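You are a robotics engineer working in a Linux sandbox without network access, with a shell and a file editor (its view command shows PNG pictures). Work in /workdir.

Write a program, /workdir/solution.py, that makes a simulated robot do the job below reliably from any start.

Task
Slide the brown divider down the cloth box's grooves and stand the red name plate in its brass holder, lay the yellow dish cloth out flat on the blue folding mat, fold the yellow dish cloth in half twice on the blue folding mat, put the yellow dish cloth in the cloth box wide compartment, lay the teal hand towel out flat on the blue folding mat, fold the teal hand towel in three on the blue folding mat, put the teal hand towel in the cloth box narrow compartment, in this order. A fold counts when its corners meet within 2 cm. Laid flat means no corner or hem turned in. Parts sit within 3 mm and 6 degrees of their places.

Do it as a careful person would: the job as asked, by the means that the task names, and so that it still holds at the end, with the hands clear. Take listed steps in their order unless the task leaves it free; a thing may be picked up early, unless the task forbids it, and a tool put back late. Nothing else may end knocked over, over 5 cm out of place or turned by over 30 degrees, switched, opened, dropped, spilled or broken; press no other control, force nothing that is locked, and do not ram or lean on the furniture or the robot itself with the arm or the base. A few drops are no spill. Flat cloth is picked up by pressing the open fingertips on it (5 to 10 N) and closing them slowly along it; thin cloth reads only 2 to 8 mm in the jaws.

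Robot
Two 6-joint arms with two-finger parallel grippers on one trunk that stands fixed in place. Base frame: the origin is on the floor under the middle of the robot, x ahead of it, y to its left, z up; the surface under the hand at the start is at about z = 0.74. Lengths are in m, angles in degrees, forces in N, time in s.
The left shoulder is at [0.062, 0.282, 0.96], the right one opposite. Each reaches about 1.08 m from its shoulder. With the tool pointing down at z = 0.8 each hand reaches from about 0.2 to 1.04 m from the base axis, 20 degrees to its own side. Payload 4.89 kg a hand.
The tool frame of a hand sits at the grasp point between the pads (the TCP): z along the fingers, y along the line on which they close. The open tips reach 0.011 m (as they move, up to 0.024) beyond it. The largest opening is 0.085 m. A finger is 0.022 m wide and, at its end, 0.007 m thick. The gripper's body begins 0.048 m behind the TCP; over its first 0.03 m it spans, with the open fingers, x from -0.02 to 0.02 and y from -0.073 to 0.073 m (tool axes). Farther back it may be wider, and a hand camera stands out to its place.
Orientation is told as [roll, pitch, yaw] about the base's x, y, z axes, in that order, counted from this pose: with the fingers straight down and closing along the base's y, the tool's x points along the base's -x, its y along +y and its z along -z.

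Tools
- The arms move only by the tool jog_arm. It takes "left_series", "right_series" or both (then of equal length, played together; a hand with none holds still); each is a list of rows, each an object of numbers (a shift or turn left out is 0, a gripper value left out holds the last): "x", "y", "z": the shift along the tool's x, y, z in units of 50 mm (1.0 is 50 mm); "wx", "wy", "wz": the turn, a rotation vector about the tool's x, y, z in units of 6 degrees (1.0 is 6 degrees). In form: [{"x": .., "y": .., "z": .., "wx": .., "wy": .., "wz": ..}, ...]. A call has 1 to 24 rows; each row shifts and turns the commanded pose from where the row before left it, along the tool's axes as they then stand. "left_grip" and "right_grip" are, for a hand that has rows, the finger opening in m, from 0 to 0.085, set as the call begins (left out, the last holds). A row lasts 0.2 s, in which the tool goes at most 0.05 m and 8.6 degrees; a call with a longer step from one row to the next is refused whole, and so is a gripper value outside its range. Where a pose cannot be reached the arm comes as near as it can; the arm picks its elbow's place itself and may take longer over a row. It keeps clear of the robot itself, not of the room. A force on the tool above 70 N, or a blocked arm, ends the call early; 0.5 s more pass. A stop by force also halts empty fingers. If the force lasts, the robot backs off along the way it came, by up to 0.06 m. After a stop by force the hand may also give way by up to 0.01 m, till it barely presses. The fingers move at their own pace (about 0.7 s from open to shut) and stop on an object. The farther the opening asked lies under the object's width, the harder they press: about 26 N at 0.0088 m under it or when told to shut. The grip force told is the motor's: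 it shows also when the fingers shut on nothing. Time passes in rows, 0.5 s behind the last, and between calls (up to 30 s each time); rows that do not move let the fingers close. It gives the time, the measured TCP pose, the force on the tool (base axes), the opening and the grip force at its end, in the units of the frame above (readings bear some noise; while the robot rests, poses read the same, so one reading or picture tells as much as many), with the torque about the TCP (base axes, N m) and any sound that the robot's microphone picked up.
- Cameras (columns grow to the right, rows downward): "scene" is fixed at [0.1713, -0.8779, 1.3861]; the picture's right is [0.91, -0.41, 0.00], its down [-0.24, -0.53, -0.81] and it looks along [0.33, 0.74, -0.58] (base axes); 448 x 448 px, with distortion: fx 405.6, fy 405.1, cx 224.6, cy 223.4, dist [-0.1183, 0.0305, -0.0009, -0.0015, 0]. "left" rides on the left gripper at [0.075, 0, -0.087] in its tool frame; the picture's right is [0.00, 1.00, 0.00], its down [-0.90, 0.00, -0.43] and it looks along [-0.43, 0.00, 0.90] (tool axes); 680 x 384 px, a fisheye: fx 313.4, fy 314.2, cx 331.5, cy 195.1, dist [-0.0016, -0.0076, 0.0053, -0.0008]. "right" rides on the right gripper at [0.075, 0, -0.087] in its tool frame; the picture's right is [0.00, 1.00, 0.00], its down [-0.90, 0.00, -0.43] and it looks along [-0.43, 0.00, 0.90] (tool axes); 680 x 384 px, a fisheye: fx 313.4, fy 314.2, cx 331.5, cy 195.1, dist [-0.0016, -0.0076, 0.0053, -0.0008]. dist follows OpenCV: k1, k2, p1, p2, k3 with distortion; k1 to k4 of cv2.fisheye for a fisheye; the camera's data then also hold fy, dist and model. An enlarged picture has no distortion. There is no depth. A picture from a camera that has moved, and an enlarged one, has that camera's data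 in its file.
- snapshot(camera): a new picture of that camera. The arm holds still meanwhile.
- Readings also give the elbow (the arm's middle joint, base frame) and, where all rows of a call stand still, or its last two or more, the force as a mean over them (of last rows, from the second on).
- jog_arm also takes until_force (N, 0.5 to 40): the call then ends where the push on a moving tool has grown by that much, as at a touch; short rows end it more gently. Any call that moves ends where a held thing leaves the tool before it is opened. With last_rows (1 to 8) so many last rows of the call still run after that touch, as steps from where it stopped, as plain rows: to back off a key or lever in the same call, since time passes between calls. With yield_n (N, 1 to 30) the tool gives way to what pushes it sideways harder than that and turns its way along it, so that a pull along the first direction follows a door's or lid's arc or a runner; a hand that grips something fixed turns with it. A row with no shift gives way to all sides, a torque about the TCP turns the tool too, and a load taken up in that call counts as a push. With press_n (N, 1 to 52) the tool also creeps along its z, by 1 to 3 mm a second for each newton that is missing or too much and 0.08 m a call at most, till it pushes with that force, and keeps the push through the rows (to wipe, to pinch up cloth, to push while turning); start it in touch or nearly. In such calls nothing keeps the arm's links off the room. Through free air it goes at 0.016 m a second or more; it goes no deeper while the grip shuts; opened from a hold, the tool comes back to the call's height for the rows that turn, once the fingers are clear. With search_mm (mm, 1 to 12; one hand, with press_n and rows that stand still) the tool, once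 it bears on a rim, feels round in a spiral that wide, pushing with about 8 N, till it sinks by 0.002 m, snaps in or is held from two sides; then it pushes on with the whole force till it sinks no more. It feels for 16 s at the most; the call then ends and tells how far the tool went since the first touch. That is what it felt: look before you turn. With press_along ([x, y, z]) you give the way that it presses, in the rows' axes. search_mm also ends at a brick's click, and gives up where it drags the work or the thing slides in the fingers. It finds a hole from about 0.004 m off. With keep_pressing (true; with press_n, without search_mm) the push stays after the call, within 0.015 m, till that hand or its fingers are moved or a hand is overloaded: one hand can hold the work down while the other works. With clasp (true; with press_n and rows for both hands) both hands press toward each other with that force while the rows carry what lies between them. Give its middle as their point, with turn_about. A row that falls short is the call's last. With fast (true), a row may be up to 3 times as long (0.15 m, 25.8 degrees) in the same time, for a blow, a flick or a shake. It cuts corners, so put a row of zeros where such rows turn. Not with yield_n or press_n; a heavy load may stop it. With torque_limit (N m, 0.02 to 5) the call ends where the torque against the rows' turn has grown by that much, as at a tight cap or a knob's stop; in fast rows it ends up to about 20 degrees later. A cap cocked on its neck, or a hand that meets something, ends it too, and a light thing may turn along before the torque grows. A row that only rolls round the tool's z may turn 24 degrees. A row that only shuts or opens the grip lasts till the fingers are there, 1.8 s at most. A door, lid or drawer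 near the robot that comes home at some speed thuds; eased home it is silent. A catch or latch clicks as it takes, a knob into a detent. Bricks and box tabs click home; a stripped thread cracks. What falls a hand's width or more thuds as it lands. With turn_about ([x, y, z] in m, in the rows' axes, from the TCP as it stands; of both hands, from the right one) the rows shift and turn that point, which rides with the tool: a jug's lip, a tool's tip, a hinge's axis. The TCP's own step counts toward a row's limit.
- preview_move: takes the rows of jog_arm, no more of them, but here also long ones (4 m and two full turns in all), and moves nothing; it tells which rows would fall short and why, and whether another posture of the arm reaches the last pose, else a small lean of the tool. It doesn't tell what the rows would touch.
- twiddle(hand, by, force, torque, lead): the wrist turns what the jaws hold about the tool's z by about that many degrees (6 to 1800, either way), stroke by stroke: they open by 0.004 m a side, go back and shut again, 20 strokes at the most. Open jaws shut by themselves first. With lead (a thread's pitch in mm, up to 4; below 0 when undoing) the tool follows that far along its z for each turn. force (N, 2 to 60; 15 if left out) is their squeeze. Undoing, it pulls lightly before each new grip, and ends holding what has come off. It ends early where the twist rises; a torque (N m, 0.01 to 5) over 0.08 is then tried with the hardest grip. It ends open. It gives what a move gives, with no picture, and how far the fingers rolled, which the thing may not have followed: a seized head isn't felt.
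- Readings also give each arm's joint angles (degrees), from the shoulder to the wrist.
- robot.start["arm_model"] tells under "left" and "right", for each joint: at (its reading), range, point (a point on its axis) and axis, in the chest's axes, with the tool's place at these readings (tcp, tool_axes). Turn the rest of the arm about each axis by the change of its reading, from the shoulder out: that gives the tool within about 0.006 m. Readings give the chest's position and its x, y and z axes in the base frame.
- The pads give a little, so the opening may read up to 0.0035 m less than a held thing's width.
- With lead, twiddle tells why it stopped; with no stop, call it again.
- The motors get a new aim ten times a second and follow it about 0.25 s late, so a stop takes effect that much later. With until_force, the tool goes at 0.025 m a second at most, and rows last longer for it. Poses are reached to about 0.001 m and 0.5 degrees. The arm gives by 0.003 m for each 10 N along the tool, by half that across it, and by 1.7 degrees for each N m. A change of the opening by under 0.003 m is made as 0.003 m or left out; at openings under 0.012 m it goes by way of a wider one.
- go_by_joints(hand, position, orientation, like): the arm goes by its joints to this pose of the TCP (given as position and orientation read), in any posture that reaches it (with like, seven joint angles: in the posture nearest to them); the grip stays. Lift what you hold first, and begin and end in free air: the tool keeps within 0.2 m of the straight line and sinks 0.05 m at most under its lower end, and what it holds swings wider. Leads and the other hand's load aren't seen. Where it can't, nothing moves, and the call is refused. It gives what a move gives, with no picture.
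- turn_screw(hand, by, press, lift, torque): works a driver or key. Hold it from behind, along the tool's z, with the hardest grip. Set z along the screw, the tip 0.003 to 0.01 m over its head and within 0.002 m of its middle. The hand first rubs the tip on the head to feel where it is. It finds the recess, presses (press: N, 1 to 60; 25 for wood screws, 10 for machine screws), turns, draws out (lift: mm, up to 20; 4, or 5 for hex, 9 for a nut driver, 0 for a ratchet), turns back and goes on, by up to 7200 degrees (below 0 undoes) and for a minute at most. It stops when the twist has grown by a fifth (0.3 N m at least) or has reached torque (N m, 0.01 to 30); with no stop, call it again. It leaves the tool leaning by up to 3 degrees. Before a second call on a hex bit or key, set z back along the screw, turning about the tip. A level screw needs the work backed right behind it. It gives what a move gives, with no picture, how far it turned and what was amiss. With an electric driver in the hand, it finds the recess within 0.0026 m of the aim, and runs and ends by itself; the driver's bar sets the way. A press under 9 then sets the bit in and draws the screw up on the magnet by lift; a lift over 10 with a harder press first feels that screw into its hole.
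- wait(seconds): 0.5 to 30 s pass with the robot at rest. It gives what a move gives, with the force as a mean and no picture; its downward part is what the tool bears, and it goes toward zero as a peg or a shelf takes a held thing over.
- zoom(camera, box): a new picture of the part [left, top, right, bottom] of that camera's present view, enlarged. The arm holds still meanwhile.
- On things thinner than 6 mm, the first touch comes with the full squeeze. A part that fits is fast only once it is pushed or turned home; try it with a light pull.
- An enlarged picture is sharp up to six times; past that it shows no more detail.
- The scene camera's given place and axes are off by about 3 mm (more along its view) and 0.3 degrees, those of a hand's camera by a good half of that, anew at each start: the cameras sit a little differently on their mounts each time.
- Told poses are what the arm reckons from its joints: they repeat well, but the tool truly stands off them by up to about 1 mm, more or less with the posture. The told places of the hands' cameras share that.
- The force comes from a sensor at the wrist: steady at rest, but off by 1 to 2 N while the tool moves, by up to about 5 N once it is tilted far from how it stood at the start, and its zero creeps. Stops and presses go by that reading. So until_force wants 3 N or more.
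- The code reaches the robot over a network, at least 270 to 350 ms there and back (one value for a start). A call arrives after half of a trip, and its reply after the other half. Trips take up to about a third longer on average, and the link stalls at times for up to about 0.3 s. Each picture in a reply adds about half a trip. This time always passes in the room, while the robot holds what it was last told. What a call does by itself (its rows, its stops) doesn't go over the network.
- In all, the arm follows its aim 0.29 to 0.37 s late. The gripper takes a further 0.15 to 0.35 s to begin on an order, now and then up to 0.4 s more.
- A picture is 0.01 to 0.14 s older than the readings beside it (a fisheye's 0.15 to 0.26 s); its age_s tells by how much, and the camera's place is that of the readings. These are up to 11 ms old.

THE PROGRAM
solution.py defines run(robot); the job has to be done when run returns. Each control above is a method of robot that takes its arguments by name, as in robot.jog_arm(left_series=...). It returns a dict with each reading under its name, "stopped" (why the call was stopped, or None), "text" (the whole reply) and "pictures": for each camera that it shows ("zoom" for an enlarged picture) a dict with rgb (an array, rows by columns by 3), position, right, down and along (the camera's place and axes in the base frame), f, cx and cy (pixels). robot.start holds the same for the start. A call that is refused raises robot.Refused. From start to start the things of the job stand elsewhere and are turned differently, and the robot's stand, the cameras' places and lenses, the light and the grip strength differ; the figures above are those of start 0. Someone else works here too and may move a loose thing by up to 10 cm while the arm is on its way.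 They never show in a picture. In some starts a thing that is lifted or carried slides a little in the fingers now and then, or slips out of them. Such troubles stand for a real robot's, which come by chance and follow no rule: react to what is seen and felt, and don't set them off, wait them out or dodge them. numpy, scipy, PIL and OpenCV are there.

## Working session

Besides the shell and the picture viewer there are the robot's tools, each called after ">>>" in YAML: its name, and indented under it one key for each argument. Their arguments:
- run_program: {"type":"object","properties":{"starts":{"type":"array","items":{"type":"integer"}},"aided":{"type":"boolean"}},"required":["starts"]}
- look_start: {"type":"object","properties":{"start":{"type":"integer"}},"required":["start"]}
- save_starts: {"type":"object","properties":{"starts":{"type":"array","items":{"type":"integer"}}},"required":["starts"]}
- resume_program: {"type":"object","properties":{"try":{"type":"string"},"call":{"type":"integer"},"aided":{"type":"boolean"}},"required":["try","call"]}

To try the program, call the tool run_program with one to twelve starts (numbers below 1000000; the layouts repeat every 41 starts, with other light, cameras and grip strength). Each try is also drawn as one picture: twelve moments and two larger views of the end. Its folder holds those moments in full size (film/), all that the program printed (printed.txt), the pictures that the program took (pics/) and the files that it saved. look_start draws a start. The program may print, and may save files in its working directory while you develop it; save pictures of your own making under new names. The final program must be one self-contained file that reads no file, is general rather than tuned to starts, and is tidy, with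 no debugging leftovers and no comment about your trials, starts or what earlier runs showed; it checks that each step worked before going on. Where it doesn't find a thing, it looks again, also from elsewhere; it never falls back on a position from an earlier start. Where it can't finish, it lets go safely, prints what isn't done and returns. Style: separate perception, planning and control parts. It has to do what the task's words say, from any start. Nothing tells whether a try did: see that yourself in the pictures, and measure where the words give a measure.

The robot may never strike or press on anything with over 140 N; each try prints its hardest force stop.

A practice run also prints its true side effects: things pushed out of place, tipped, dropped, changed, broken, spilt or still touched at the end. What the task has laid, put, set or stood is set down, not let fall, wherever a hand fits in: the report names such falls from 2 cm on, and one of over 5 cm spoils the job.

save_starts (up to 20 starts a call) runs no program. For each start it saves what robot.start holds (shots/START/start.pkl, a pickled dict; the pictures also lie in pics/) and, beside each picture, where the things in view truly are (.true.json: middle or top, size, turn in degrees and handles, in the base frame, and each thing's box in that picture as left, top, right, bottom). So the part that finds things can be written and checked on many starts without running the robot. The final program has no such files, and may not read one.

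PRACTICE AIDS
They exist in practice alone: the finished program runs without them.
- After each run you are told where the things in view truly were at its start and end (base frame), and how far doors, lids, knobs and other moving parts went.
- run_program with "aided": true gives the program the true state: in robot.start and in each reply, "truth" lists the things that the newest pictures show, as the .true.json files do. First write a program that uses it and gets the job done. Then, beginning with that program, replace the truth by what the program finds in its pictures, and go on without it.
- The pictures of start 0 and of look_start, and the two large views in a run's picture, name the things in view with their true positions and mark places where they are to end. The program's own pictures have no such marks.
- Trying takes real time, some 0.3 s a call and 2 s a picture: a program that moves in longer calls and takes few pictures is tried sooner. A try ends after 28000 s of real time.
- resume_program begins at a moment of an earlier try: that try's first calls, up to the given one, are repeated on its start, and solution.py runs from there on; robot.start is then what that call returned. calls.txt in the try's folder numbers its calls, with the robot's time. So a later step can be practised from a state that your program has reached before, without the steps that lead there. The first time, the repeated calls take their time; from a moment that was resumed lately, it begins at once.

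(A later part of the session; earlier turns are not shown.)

```bash
cd /workdir; wc -l src/*; cat src/30_control.py src/32_cloth_hands.py
```

```text
   190 src/00_head.py
   134 src/10_camera.py
    57 src/11_edges.py
    53 src/12_mat.py
   183 src/13_parts.py
   246 src/16_cloth.py
   227 src/20_plan_arm.py
   116 src/22_plan_parts.py
   364 src/26_plan_cloth.py
   142 src/30_control.py
    78 src/31_part_hands.py
   147 src/32_cloth_hands.py
    90 src/40_bench.py
    88 src/41_job_parts.py
   269 src/42_job_cloth.py
    25 src/50_run.py
  2409 total

# =============================================================================
# Control
# =============================================================================

ROW_SECONDS, ROW_SHIFT, ROW_TURN, ROWS_PER_CALL = 0.2, 0.05, 6.0, 24


class Rig:
    """The robot's calls, in terms of poses and pictures."""

    def __init__(self, robot):
        self.robot = robot
        self.readings = dict(robot.start)
        self.cast = {hand: np.zeros(2) for hand in HANDS}
        self.mount = {hand: np.zeros(6) for hand in HANDS}
        self.lens = {}
        self.parking = {hand: self.pose(hand) for hand in HANDS}
        self.obstacles = []

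    def _call(self, control, **arguments):
        reply = getattr(self.robot, control)(**arguments)
        self.readings.update(reply)
        return reply

    def pose(self, hand):
        turn = Rotation.from_euler("xyz", self.readings[hand + "_orientation"], degrees=True)
        pose = Pose.from_tool(np.array(self.readings[hand + "_position"], float), turn.as_matrix() @ TOOL_DOWN)
        return replace(pose, yaw=wrap(pose.yaw, around=arm_plane(hand, pose)[0]), opening=self.opening(hand))

    def opening(self, hand):
        return self.readings[hand + "_opening"]

    def force(self, hand):
        return np.array(self.readings[hand + "_ft_force"], float)

    def steady_torque(self, hand):
        self.hold([hand], rows=2)
        return np.array(self.readings[hand + "_ft_torque"], float)

    def snapshot(self, hand):
        self.lens[hand] = self._call("snapshot", camera=hand)["pictures"][hand]
        return Picture(self.lens[hand], self.cast[hand], self.mount[hand])

    def close_up(self, hand, points):
        """An enlarged picture of the part of the view that holds the points."""
        if hand not in self.lens:
            self.snapshot(hand)
        pose = self.pose(hand)
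        cos, sin = direction(CAMERA_TILT)
        right, down, along = np.array([[0, 1, 0], [-cos, 0, -sin], [-sin, 0, cos]]) @ pose.axes.T
        camera = Picture({**self.lens[hand], "position": pose.tcp + pose.axes @ CAMERA_MOUNT,
                          "right": right, "down": down, "along": along})
        pixels = camera.project(points)
        size = np.array(camera.rgb.shape[1::-1])
        low = np.clip(np.floor(pixels.min(axis=0)), 0, size - 40)
        high = np.clip(np.ceil(pixels.max(axis=0)), low + 40, size)
        reply = self._call("zoom", camera=hand, box=[int(v) for v in (*low, *high)])
        return Picture(reply["pictures"]["zoom"], self.cast[hand], self.mount[hand])

    @staticmethod
    def _rows(poses):
        rows = []
        for before, after in zip(poses, poses[1:]):
            shift = before.axes.T @ (after.tcp - before.tcp) / ROW_SHIFT
            turn = Rotation.from_matrix(before.axes.T @ after.axes).as_rotvec(degrees=True) / ROW_TURN
            rows.append(dict(zip(("x", "y", "z", "wx", "wy", "wz"), map(float, (*shift, *turn)))))
        return rows

    @staticmethod
    def _steps(start, waypoints, speed):
        """The waypoints cut into steps of one row each, all hands in time with each other."""
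        steps = []
        for goal in waypoints:
            count = 0
            for hand in goal:
                turn = np.hypot(goal[hand].yaw - start[hand].yaw, distance(goal[hand].lean, start[hand].lean))
                way = max(distance(goal[hand].tip, start[hand].tip), distance(goal[hand].tcp, start[hand].tcp))
                count = max(count, int(np.ceil(way / (speed * ROW_SECONDS) - 0.02)), int(np.ceil(turn / 7.5 - 0.02)))
            steps += [{hand: start[hand].toward(goal[hand], k / count) for hand in goal} for k in range(1, count + 1)]
            start = goal
        return steps or [start]

    def move(self, *waypoints, speed=0.23, grip=None, start=None, **options):
        """Go through waypoints, each {hand: Pose}. Tells why the robot stopped early, if it did.

        `start` is where the hands were last sent, for when something pushes them off it.
        """
        hands = list(waypoints[0])
        setbacks = 0
        while waypoints:
            start = start or {hand: self.pose(hand) for hand in hands}
            steps = self._steps(start, waypoints, speed)
            now = steps[:ROWS_PER_CALL]
            series = {hand: self._rows([start[hand]] + [step[hand] for step in now]) for hand in hands}
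            stopped = self._jog(series, grip, options)
            if stopped:
                return stopped
            done = len(now)
            if not options and self.miss(now[-1]) > 0.012:
                setbacks += 1
                if setbacks > 2:
                    return "the arm fell short"
                done = min(range(done), key=lambda k: self.miss(now[k]))
            waypoints, start = steps[done:], None
        return None

    def miss(self, goals):
        return max((distance(self.pose(hand).tip, goal.tip) for hand, goal in goals.items()), default=0.0)

    def hold(self, hands, rows=1, grip=None, **options):
        """Stand still for some rows, to work the fingers or to press."""
        return self._jog({hand: [{"z": 0.0}] * rows for hand in hands}, grip, options) if hands else None

    def _jog(self, series, grip, options):
        arguments = {hand + "_series": rows for hand, rows in series.items()}
        if grip is not None:
            grips = grip if isinstance(grip, dict) else dict.fromkeys(series, grip)
            arguments.update({hand + "_grip": float(opening) for hand, opening in grips.items()})
        return self._call("jog_arm", **arguments, **options)["stopped"]

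    def shift(self, hands, xy=(0.0, 0.0), z=0.0, **options):
        return self.move({hand: self.pose(hand).shifted(xy, z) for hand in hands}, **options)

    def travel(self, goals, clear=TABLE_Z + 0.11, **options):
        """Go to the goals, parking a hand that has none. Tells whether the hands arrived."""
        starts = {hand: self.pose(hand) for hand in HANDS}
        if hand_gap(goals) < 0.5 * HAND_CLEARANCE:
            return False
        waypoints = route(starts, {**self.parking, **goals}, clear, self.obstacles)
        if "grip" in options and any(pose.tip[2] < TABLE_Z + 0.05 for pose in starts.values()):
            self.move(waypoints.pop(0))
        self.move(*waypoints, **options)
        return self.miss(goals) < 0.006

    def touch_down(self, hand, goal, force):
        """Go slowly toward the goal till the hand bears on something. Tells how far short of the goal it stays."""
        way = unit(goal.tip - self.pose(hand).tip)
        self.move({hand: goal}, speed=0.02, until_force=force)
        return (goal.tip - self.pose(hand).tip) @ way




PINCH_FORCE, CREEP_FORCE, STROKE_FORCE = 7.0, 5.0, 3.5
SLACK = 0.013
ONE_PLY, TWO_PLIES, FOUR_PLIES = 0.0008, 0.0018, 0.0027       # the least that these read in the jaws
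DOUBLE_RIDGE = 0.0044                                         # two layers that have both gathered into a ridge


class ClothHands:
    """Pinching, carrying and releasing cloth."""

    def __init__(self, rig):
        self.rig = rig

    def holding(self, hands, least=ONE_PLY):
        return all(least < self.rig.opening(hand) < GATHERED - 0.001 for hand in hands)

    def bear_down(self, hands, force):
        for rows in (5, 3, 3, 3):
            self.rig.hold(hands, rows=rows, press_n=force)
            if all(self.rig.force(hand)[2] > 0.6 * force for hand in hands):
                return

    def creep(self, poses, force, **options):
        """Go to the poses without ceasing to press on the cloth."""
        rig = self.rig
        rig.move({hand: pose.at(rig.pose(hand).tip[2]) for hand, pose in poses.items()}, speed=0.02, press_n=force, **options)

    def gather(self, start, end, steps, force):
        """Work the pressing fingers from one pose and opening to the other."""
        for share in np.linspace(0.0, 1.0, steps + 1)[1:]:
            self.creep({hand: pose.toward(end[hand], share) for hand, pose in start.items()}, force,
                       grip={hand: pose.opening + share * (end[hand].opening - pose.opening) for hand, pose in start.items()})

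    def shut(self, hands):
        if self.rig.hold(hands, grip=0.0):
            self.rig.shift(hands, z=0.002, grip=0.0)

    def pinch(self, path, least=ONE_PLY, force=CREEP_FORCE, dig=False):
        """Press the open fingers on the cloth and shut them slowly along it, as the path's first poses tell.

        Returns the rest of the path if each hand holds at least that much; else spreads the cloth out again.
        With `dig`, a hand that stays empty beside a full one tries once more, farther in.
        """
        rig, (hovering, landed, opened, shut, *onward) = self.rig, path
        if not rig.travel(hovering, grip={hand: pose.opening for hand, pose in opened.items()}):
            return None
        self.bear_down(opened, force)
        if any(distance(landed[hand].tip, opened[hand].tip) > 0.002 for hand in opened):
            self.creep(opened, force)
        self.gather(opened, shut, 4, force)
        self.shut(opened)
        empty = [hand for hand in opened if not self.holding([hand])]
        if dig and len(empty) == 1 and len(opened) == 2:
            self.dig(empty[0], opened[empty[0]], shut[empty[0]])
        if self.holding(opened, least):
            return onward
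        self.gather(shut, opened, 2, CREEP_FORCE)
        return None

    def dig(self, hand, opened, shut):
        rig = self.rig
        deeper = unit((shut.tip - opened.tip)[:2])
        rig.move({hand: replace(shut.shifted(0.006 * deeper, 0.008), lean=shut.lean - (shut.lean @ deeper) * deeper)})
        rig.hold([hand], grip=PINCH_OPENING)
        self.bear_down([hand], PINCH_FORCE)
        rig.hold([hand], grip=GATHERED, press_n=PINCH_FORCE)
        self.shut([hand])

    def carry(self, path, speed=0.2):
        """Follow the path; tells whether the cloth is still held at its end."""
        stopped = self.rig.move(*path, speed=speed)
        return not stopped and self.holding(path[0])

    def stretch(self, widest):
        """Draw the hands apart till the cloth between them is taut."""
        poses = {hand: self.rig.pose(hand) for hand in HANDS}
        line = (poses["left"].tip - poses["right"].tip)[:2]
        shift = unit(line) * max(widest - np.linalg.norm(line), 0.0) / 2
        self.rig.move({hand: pose.shifted(SIDE[hand] * shift) for hand, pose in poses.items()},
                      speed=0.025, until_force=3.0)
        return self.holding(HANDS)

    def release(self, hands, opening=0.03):
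        self.rig.hold(hands, grip=opening)

    def lay(self, path, speed):
        """Carry the cloth along the path, taking it anew where the fingers open. Tells whether it got there."""
        carried = list(takewhile(lambda poses: not any(pose.opening for pose in poses.values()), path[:-1]))
        if not (self.carry(carried[:1], speed) and self.carry(carried[1:], speed)):
            return False
        if len(carried) == len(path) - 1:
            self.slip_off(path[-1])
        else:
            self.release(path[0])
            self.uncurl(path[len(carried):], start=carried[-1])
        return True

    def uncurl(self, path, most=GATHERED, start=None):
        """Shut the hovering fingers on a standing hem, take it along the path and slip off it.

        A hand whose end of the hem has lain down by itself holds that end in place meanwhile.
        Tells whether any hand got hold of the hem.
        """
        rig, (clasp, _, *bending, laid, off) = self.rig, path
        rig.move(clasp, speed=0.04, grip=CLASP_OPENING, start=start)
        for opening in ((CLASP_OPENING + GATHERED) / 2, GATHERED):
            rig.hold(clasp, grip=opening)
        self.shut(clasp)
        empty = {hand: pose for hand, pose in clasp.items() if not ONE_PLY < rig.opening(hand) < most}
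        if len(empty) < len(clasp):
            down, up = ({hand: pose.shifted(z=z) for hand, pose in empty.items()} for z in (-0.0035, 0.005))
            rig.move(*({**poses, **down} for poses in (clasp, *bending)), {**laid, **up}, speed=0.12)
        self.slip_off({hand: replace(rig.pose(hand), tip=rig.pose(hand).tip + off[hand].tip - laid[hand].tip) for hand in clasp})
        return len(empty) < len(clasp)

    def slip_off(self, poses):
        slack = {hand: self.rig.opening(hand) + SLACK for hand in poses}
        self.release(poses, slack)
        self.rig.move(poses, speed=0.06, grip={hand: max(pose.opening, slack[hand]) for hand, pose in poses.items()})

    def drag(self, path):
        """Pinch the cloth and take it along the path, whether or not all of it follows."""
        for poses in self.pinch(path) or []:
            self.rig.move(poses, speed=0.12)
        self.release(path[0])

    def stroke(self, path):
        """Press the shut fingertips lightly on the cloth and draw them along it."""
        start, end, off = path
        if self.rig.travel(start, grip=0.0):
            self.bear_down(start, STROKE_FORCE)
            self.creep(end, STROKE_FORCE)
            self.rig.move(off, speed=0.06)

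    def put_down(self, mat):
        """Lay whatever a hand still holds down on the mat."""
        rig = self.rig
        hands = [hand for hand in HANDS if self.holding([hand])]
        if not hands:
            return
        middle = np.mean([rig.pose(hand).tip[:2] for hand in hands], axis=0)
        shift = mat.world(np.clip(mat.local(middle), -0.06, 0.06)) - middle
        rig.travel({hand: within_reach(hand, replace(rig.pose(hand).shifted(shift).at(MAT_Z + 0.02), lean=np.zeros(2)))
                    for hand in hands})
        self.release(hands)
```

```bash
cd /workdir; cat src/42_job_cloth.py src/50_run.py
```

```text
FOLD_TOLERANCES = (0.016, 0.017, 0.018, 0.02, 0.02, 0.02)     # of one attempt after another
MOST_LIFTS, MOST_CLEARINGS = 20, 6


class ClothJob:
    """Lays one cloth flat, folds it and stows it, looking at it after every move."""
    cloth = wide = parts = None
    pinch_mark = 0.0          # what the dent that stowing leaves in the outline may add to its corner gap

    def __init__(self, bench, waiting=None):
        self.bench, self.rig, self.mat, self.waiting = bench, bench.rig, bench.mat, waiting
        self.hands = ClothHands(bench.rig)
        self.site = Rect(bench.mat.world([0.0, -0.004]), np.full(2, self.cloth.side), bench.mat.yaw)
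        self.shape = self.neighbour = None
        self.hem_way = self.loose_way = self.site.axes[0]     # where the top hem and the loose corners of a fold lie
        self.tolerance, self.lifts, self.clearings = 0.0, 0, 0

    def finish(self):
        self.look(self.mat.world([0.08, 0.25]))
        for attempt, self.tolerance in enumerate(FOLD_TOLERANCES):
            if attempt:
                self.begin_anew()
            self.flatten()
            if self.fold() and self.stow():
                return
        raise StepFailed(f"the {self.cloth.name} does not lie neatly folded in its compartment")

    def look(self, likely=None):
        bench = self.bench
        self.shape = bench.find_cloth(self.cloth, self.site.centre if likely is None else likely)
        self.neighbour = spot_cloth(self.waiting, bench.overview, self.mat, bench.box) if self.waiting else None

    def assign(self, tracks):
        return assign_hands(tracks, self.rig.parking, self.rig.obstacles)

    def handle(self, tracks, speed, **pinching):
        """Pinch the cloth, follow the tracks and let go. Tells whether that worked; None if out of reach."""
        path = self.assign(tracks)
        if path is None:
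            return None
        path = self.hands.pinch(path, **pinching)
        if path and self.hands.lay(path, speed):
            return True
        self.hands.put_down(self.mat)
        return False

    # Laying flat

    def flatten(self):
        tried, areas, near_misses = [], [0.0, 0.0], 0
        for self.lifts in range(self.lifts, MOST_LIFTS):
            if self.lies_smooth() if near_misses < 4 else self.lies_flat(0.013):
                return
            self.clear_site()
            areas.append(self.shape.area / self.cloth.side ** 2)
            near_misses += areas[-1] > 0.92
            stuck = areas[-1] < 0.55 and max(areas[-2:]) < areas[-3] + 0.03
            if stuck:
                areas = [0.0, 0.0]
            tried = self.lift_and_lay(tried, stuck)
            self.look()
            self.smooth()
        if not self.lies_flat(0.013):
            raise StepFailed(f"the {self.cloth.name} does not lie flat")

    def lies_smooth(self):
        """Whether the cloth lies flat with its far corners, which end on top of the fold, well down."""
        sheet = self.shape.sheet
        return self.lies_flat(0.01) and max(map(self.shape.rise, sheet.ends(sheet.side_facing(self.site.axes[0])))) < 0.0075

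    def lies_flat(self, longest_flap):
        return (self.shape.area > 0.95 * self.cloth.side ** 2 and self.mat.overhang(self.shape.outline).max() < 0.004
                and all(length < longest_flap for length, _, _ in turned_in_flaps(self.cloth, self.shape)))

    def clear_site(self):
        """Move the cloth that waits its turn off the site."""
        for _ in range(2):
            if self.neighbour is None or self.site.overhang(self.neighbour).min() > 0.0:
                return
            if self.clearings == MOST_CLEARINGS:
                raise StepFailed(f"the {self.waiting.name} does not come free of the {self.cloth.name}")
            intruder = self.bench.find_cloth(self.waiting, self.neighbour.mean(axis=0))
            tracks = clearing_tracks(self.waiting, intruder, self.shape, self.mat.world([0.12, 0.42]))
            path = next(filter(None, (self.assign([track]) for track in tracks)), None)
            if not path:
                return
            self.hands.drag(path)
            self.clearings += 1
            self.look(self.shape.centre)

    def lift_and_lay(self, tried, one_handed):
        """Lift the cloth by the most promising pinches not yet tried, and lay it down again."""
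        for pinches in lifting_options(self.cloth, self.shape, one_handed, self.neighbour):
            if any(len(old) == len(pinches) and all(min(distance(p.point, q.point) for q in old) < 0.015 for p in pinches)
                   for old in tried):
                continue
            laid = self.draw_out(pinches[0]) if len(pinches) == 1 else self.spread(pinches)
            if laid is not None:
                return [] if laid else tried + [pinches]
        raise StepFailed(f"the {self.cloth.name} offers no edge to take it by")

    def draw_out(self, pinch):
        return self.handle([dragging_track(self.cloth, pinch, self.site)], 0.2, force=CREEP_FORCE if pinch.one_sided else PINCH_FORCE)

    def spread(self, pinches):
        """Hang the cloth between both hands and lay it down turned over. Tells whether that worked; None if out of reach."""
        hands, path = self.hands, self.assign(hanging_tracks(self.cloth, pinches, self.site))
        if path is None:
            return None
        path = hands.pinch(path, dig=True)
        if path and hands.carry(path) and hands.stretch(1.41 * self.cloth.side):
            laying = laying_path(self.cloth, pinches, {hand: self.rig.pose(hand) for hand in HANDS}, self.site)
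            if hands.lay(laying, 0.17):
                return True
        hands.put_down(self.mat)
        return False

    def smooth(self):
        """Lay down the corners that stand up on a nearly flat cloth, and draw its wrinkles out."""
        tried, rounds = [], 0
        while rounds < 2 and self.shape.area > 0.945 * self.cloth.side ** 2 and not self.lies_flat(0.009):
            sheet = self.shape.sheet
            ears = [ear for ear in sheet.corners[sheet.corner_dents > 0.009] if all(distance(ear, place) > 0.07 for place in tried)]
            flaps = [flap for flap in turned_in_flaps(self.cloth, self.shape)
                     if flap[0] < 0.03 and any(distance(ear, flap[1]) < 0.04 for ear in ears)]
            if flaps:
                tried.append(flaps[0][1])
                moved = self.lay_down(smoothing_track(self.cloth, *flaps[0])) is not None
            else:
                rounds += 1
                moved = sheet.corner_dents.max() < 0.013 and sum(self.stroke([track]) for track in tautening_strokes(self.cloth, sheet))
            if moved:
                self.look()

    def lay_down(self, track):
        """Clasp a flap that stands up and lay it down. Tells whether the flap alone was clasped; None if out of reach."""
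        path = self.assign([track])
        if not path or not self.rig.travel(path[0], grip=CLASP_OPENING):
            return None
        return self.hands.uncurl(path, most=0.003)

    def stroke(self, tracks):
        """Stroke the cloth. Tells whether that was within reach."""
        path = tracks and self.assign(tracks)
        if path:
            self.hands.stroke(path)
        return bool(path)

    # Folding and stowing

    def fold(self):
        raise NotImplementedError

    def is_folded(self, parts, leeway=0.0):
        return corner_gap(self.cloth, self.shape, parts) < self.tolerance + leeway

    def stow(self):
        """Tells whether the cloth ends folded in its compartment."""
        for _ in range(3):
            if self.put_in(compartment(self.bench.find_box(), self.wide)):
                space = compartment(self.bench.find_box(), self.wide)
                self.look(space.centre)
                return (self.square_up(space) and self.is_folded(self.parts, self.pinch_mark)
                        and space.overhang(self.shape.outline).max() < 0.003)
            self.look()
            if not self.is_folded(self.parts, self.pinch_mark / 2):
                break
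        return False

    def put_in(self, space):
        """Take the folded cloth into that space. Tells whether it got there."""
        raise NotImplementedError

    def square_up(self, space):
        """Set right what has shifted in the folded cloth, which lies in that space. Tells whether its corners are down."""
        raise NotImplementedError

    def begin_anew(self):
        if self.shape.area < MOSTLY_OPEN * self.cloth.side ** 2:
            self.unfold()
        elif self.lies_smooth():
            self.lift_and_lay([], one_handed=False)
            self.look()
        self.smooth()

    def unfold(self):
        """Undo a poor fold by lifting the cloth by its top layer."""
        if self.shape.sheet.side_dents.max() < 0.015:
            opened = self.spread(opening_pinches(self.cloth, self.shape, self.hem_way, self.loose_way))
            if opened is not None:
                self.look(None if opened else self.shape.centre)
            if opened:
                return
        for turn in range(4):
            drawn = self.draw_out(unfolding_pinches(self.cloth, self.shape, self.loose_way)[turn])
            if drawn is not None:
                self.look(None if drawn else self.shape.centre)
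            if drawn:
                return


class DishClothJob(ClothJob):
    cloth, wide, parts, pinch_mark = DISH_CLOTH, True, (2, 2), 0.022

    def fold(self):
        """Tells whether the cloth ends folded in half twice."""
        ahead, left = self.site.axes
        way = left if self.assign(self.flip_tracks(left, 1)) else -left
        self.hem_way, self.loose_way = way, way - ahead
        for _ in range(2):
            if self.lies_flat(0.013):
                self.flip(way, layers=1)
        for end in (-ahead, ahead, -ahead):
            if self.is_folded((1, 2), 0.02):
                self.loose_way = way + end
                self.flip(end, layers=2)
        return self.square_up(self.site) and self.is_folded(self.parts, 0.008) and self.shape.loft < self.tolerance + 0.01

    def flip_tracks(self, way, layers):
        return flipping(self.cloth, self.shape, self.shape.sheet.side_facing(-way), layers, self.loose_way)

    def flip(self, way, layers):
        """Lay a side of the cloth that way onto the opposite one."""
        if self.handle(self.flip_tracks(way, layers), 0.15, least=ONE_PLY if layers == 1 else DOUBLE_RIDGE):
            self.hem_way = way
        self.look()

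    def put_in(self, space):
        tracks = drawing_in(self.shape.sheet, self.shape.sheet.side_facing(-self.hem_way), space)
        if not self.handle(tracks, 0.1, least=FOUR_PLIES):
            return False
        turn = bearing(space.axes[1]) - bearing(self.hem_way)
        self.hem_way, self.loose_way = turned(self.hem_way, turn), turned(self.loose_way, turn)
        return True

    def square_up(self, space):
        down = self.corners_are_down()
        for _ in range(2):
            if self.is_folded(self.parts, 0.02) and not down:
                laid = self.lay_down(topping_track(self.cloth, self.shape, self.hem_way, self.loose_way))
                self.look(space.centre)
                down = bool(laid) and self.corners_are_down()
        return down

    def corners_are_down(self):
        return self.shape.peak(self.shape.sheet.corner_toward(self.loose_way)) < self.tolerance + 0.0035


class HandTowelJob(ClothJob):
    cloth, wide, parts, pinch_mark = HAND_TOWEL, False, (1, 3), 0.008

    def fold(self):
        """Tells whether the towel ends folded in three."""
        for _ in range(2):
            if self.lies_flat(0.013):
                sheet = self.shape.sheet
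                self.handle(pleating(self.cloth, sheet, sheet.side_facing(self.site.axes[0])), 0.12, force=PINCH_FORCE)
                self.look()
        return self.is_folded(self.parts)

    def put_in(self, space):
        return self.handle(lifting_in(self.shape.sheet, space), 0.1, least=TWO_PLIES)

    def square_up(self, space):
        for _ in range(2):
            if self.stroke(squaring_strokes(self.cloth, self.shape.sheet, space)):
                self.look(space.centre)
        return True

def withdraw(bench):
    """Set down whatever is still held, and take the hands clear."""
    if bench.mat is not None:
        ClothHands(bench.rig).put_down(bench.mat)
    bench.rig.travel({}, grip=WIDE_OPEN)


def run(robot):
    bench = Bench(Rig(robot))
    steps = [("sliding the brown divider down its grooves", lambda: PartJob(bench, DIVIDER).fit()),
             ("standing the red name plate in its holder", lambda: PartJob(bench, NAME_PLATE).fit()),
             ("folding and stowing the yellow dish cloth", lambda: DishClothJob(bench, waiting=HAND_TOWEL).finish()),
             ("folding and stowing the teal hand towel", lambda: HandTowelJob(bench).finish())]
    try:
        bench.survey()
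        while steps:
            steps[0][1]()
            print("Done:", steps.pop(0)[0])
    except (StepFailed, robot.Refused) as trouble:
        print(f"Stopped: {trouble}. Not done: " + "; ".join(name for name, _ in steps))
    try:
        withdraw(bench)
    except robot.Refused as trouble:
        print(f"The hands could not be taken clear: {trouble}")
```

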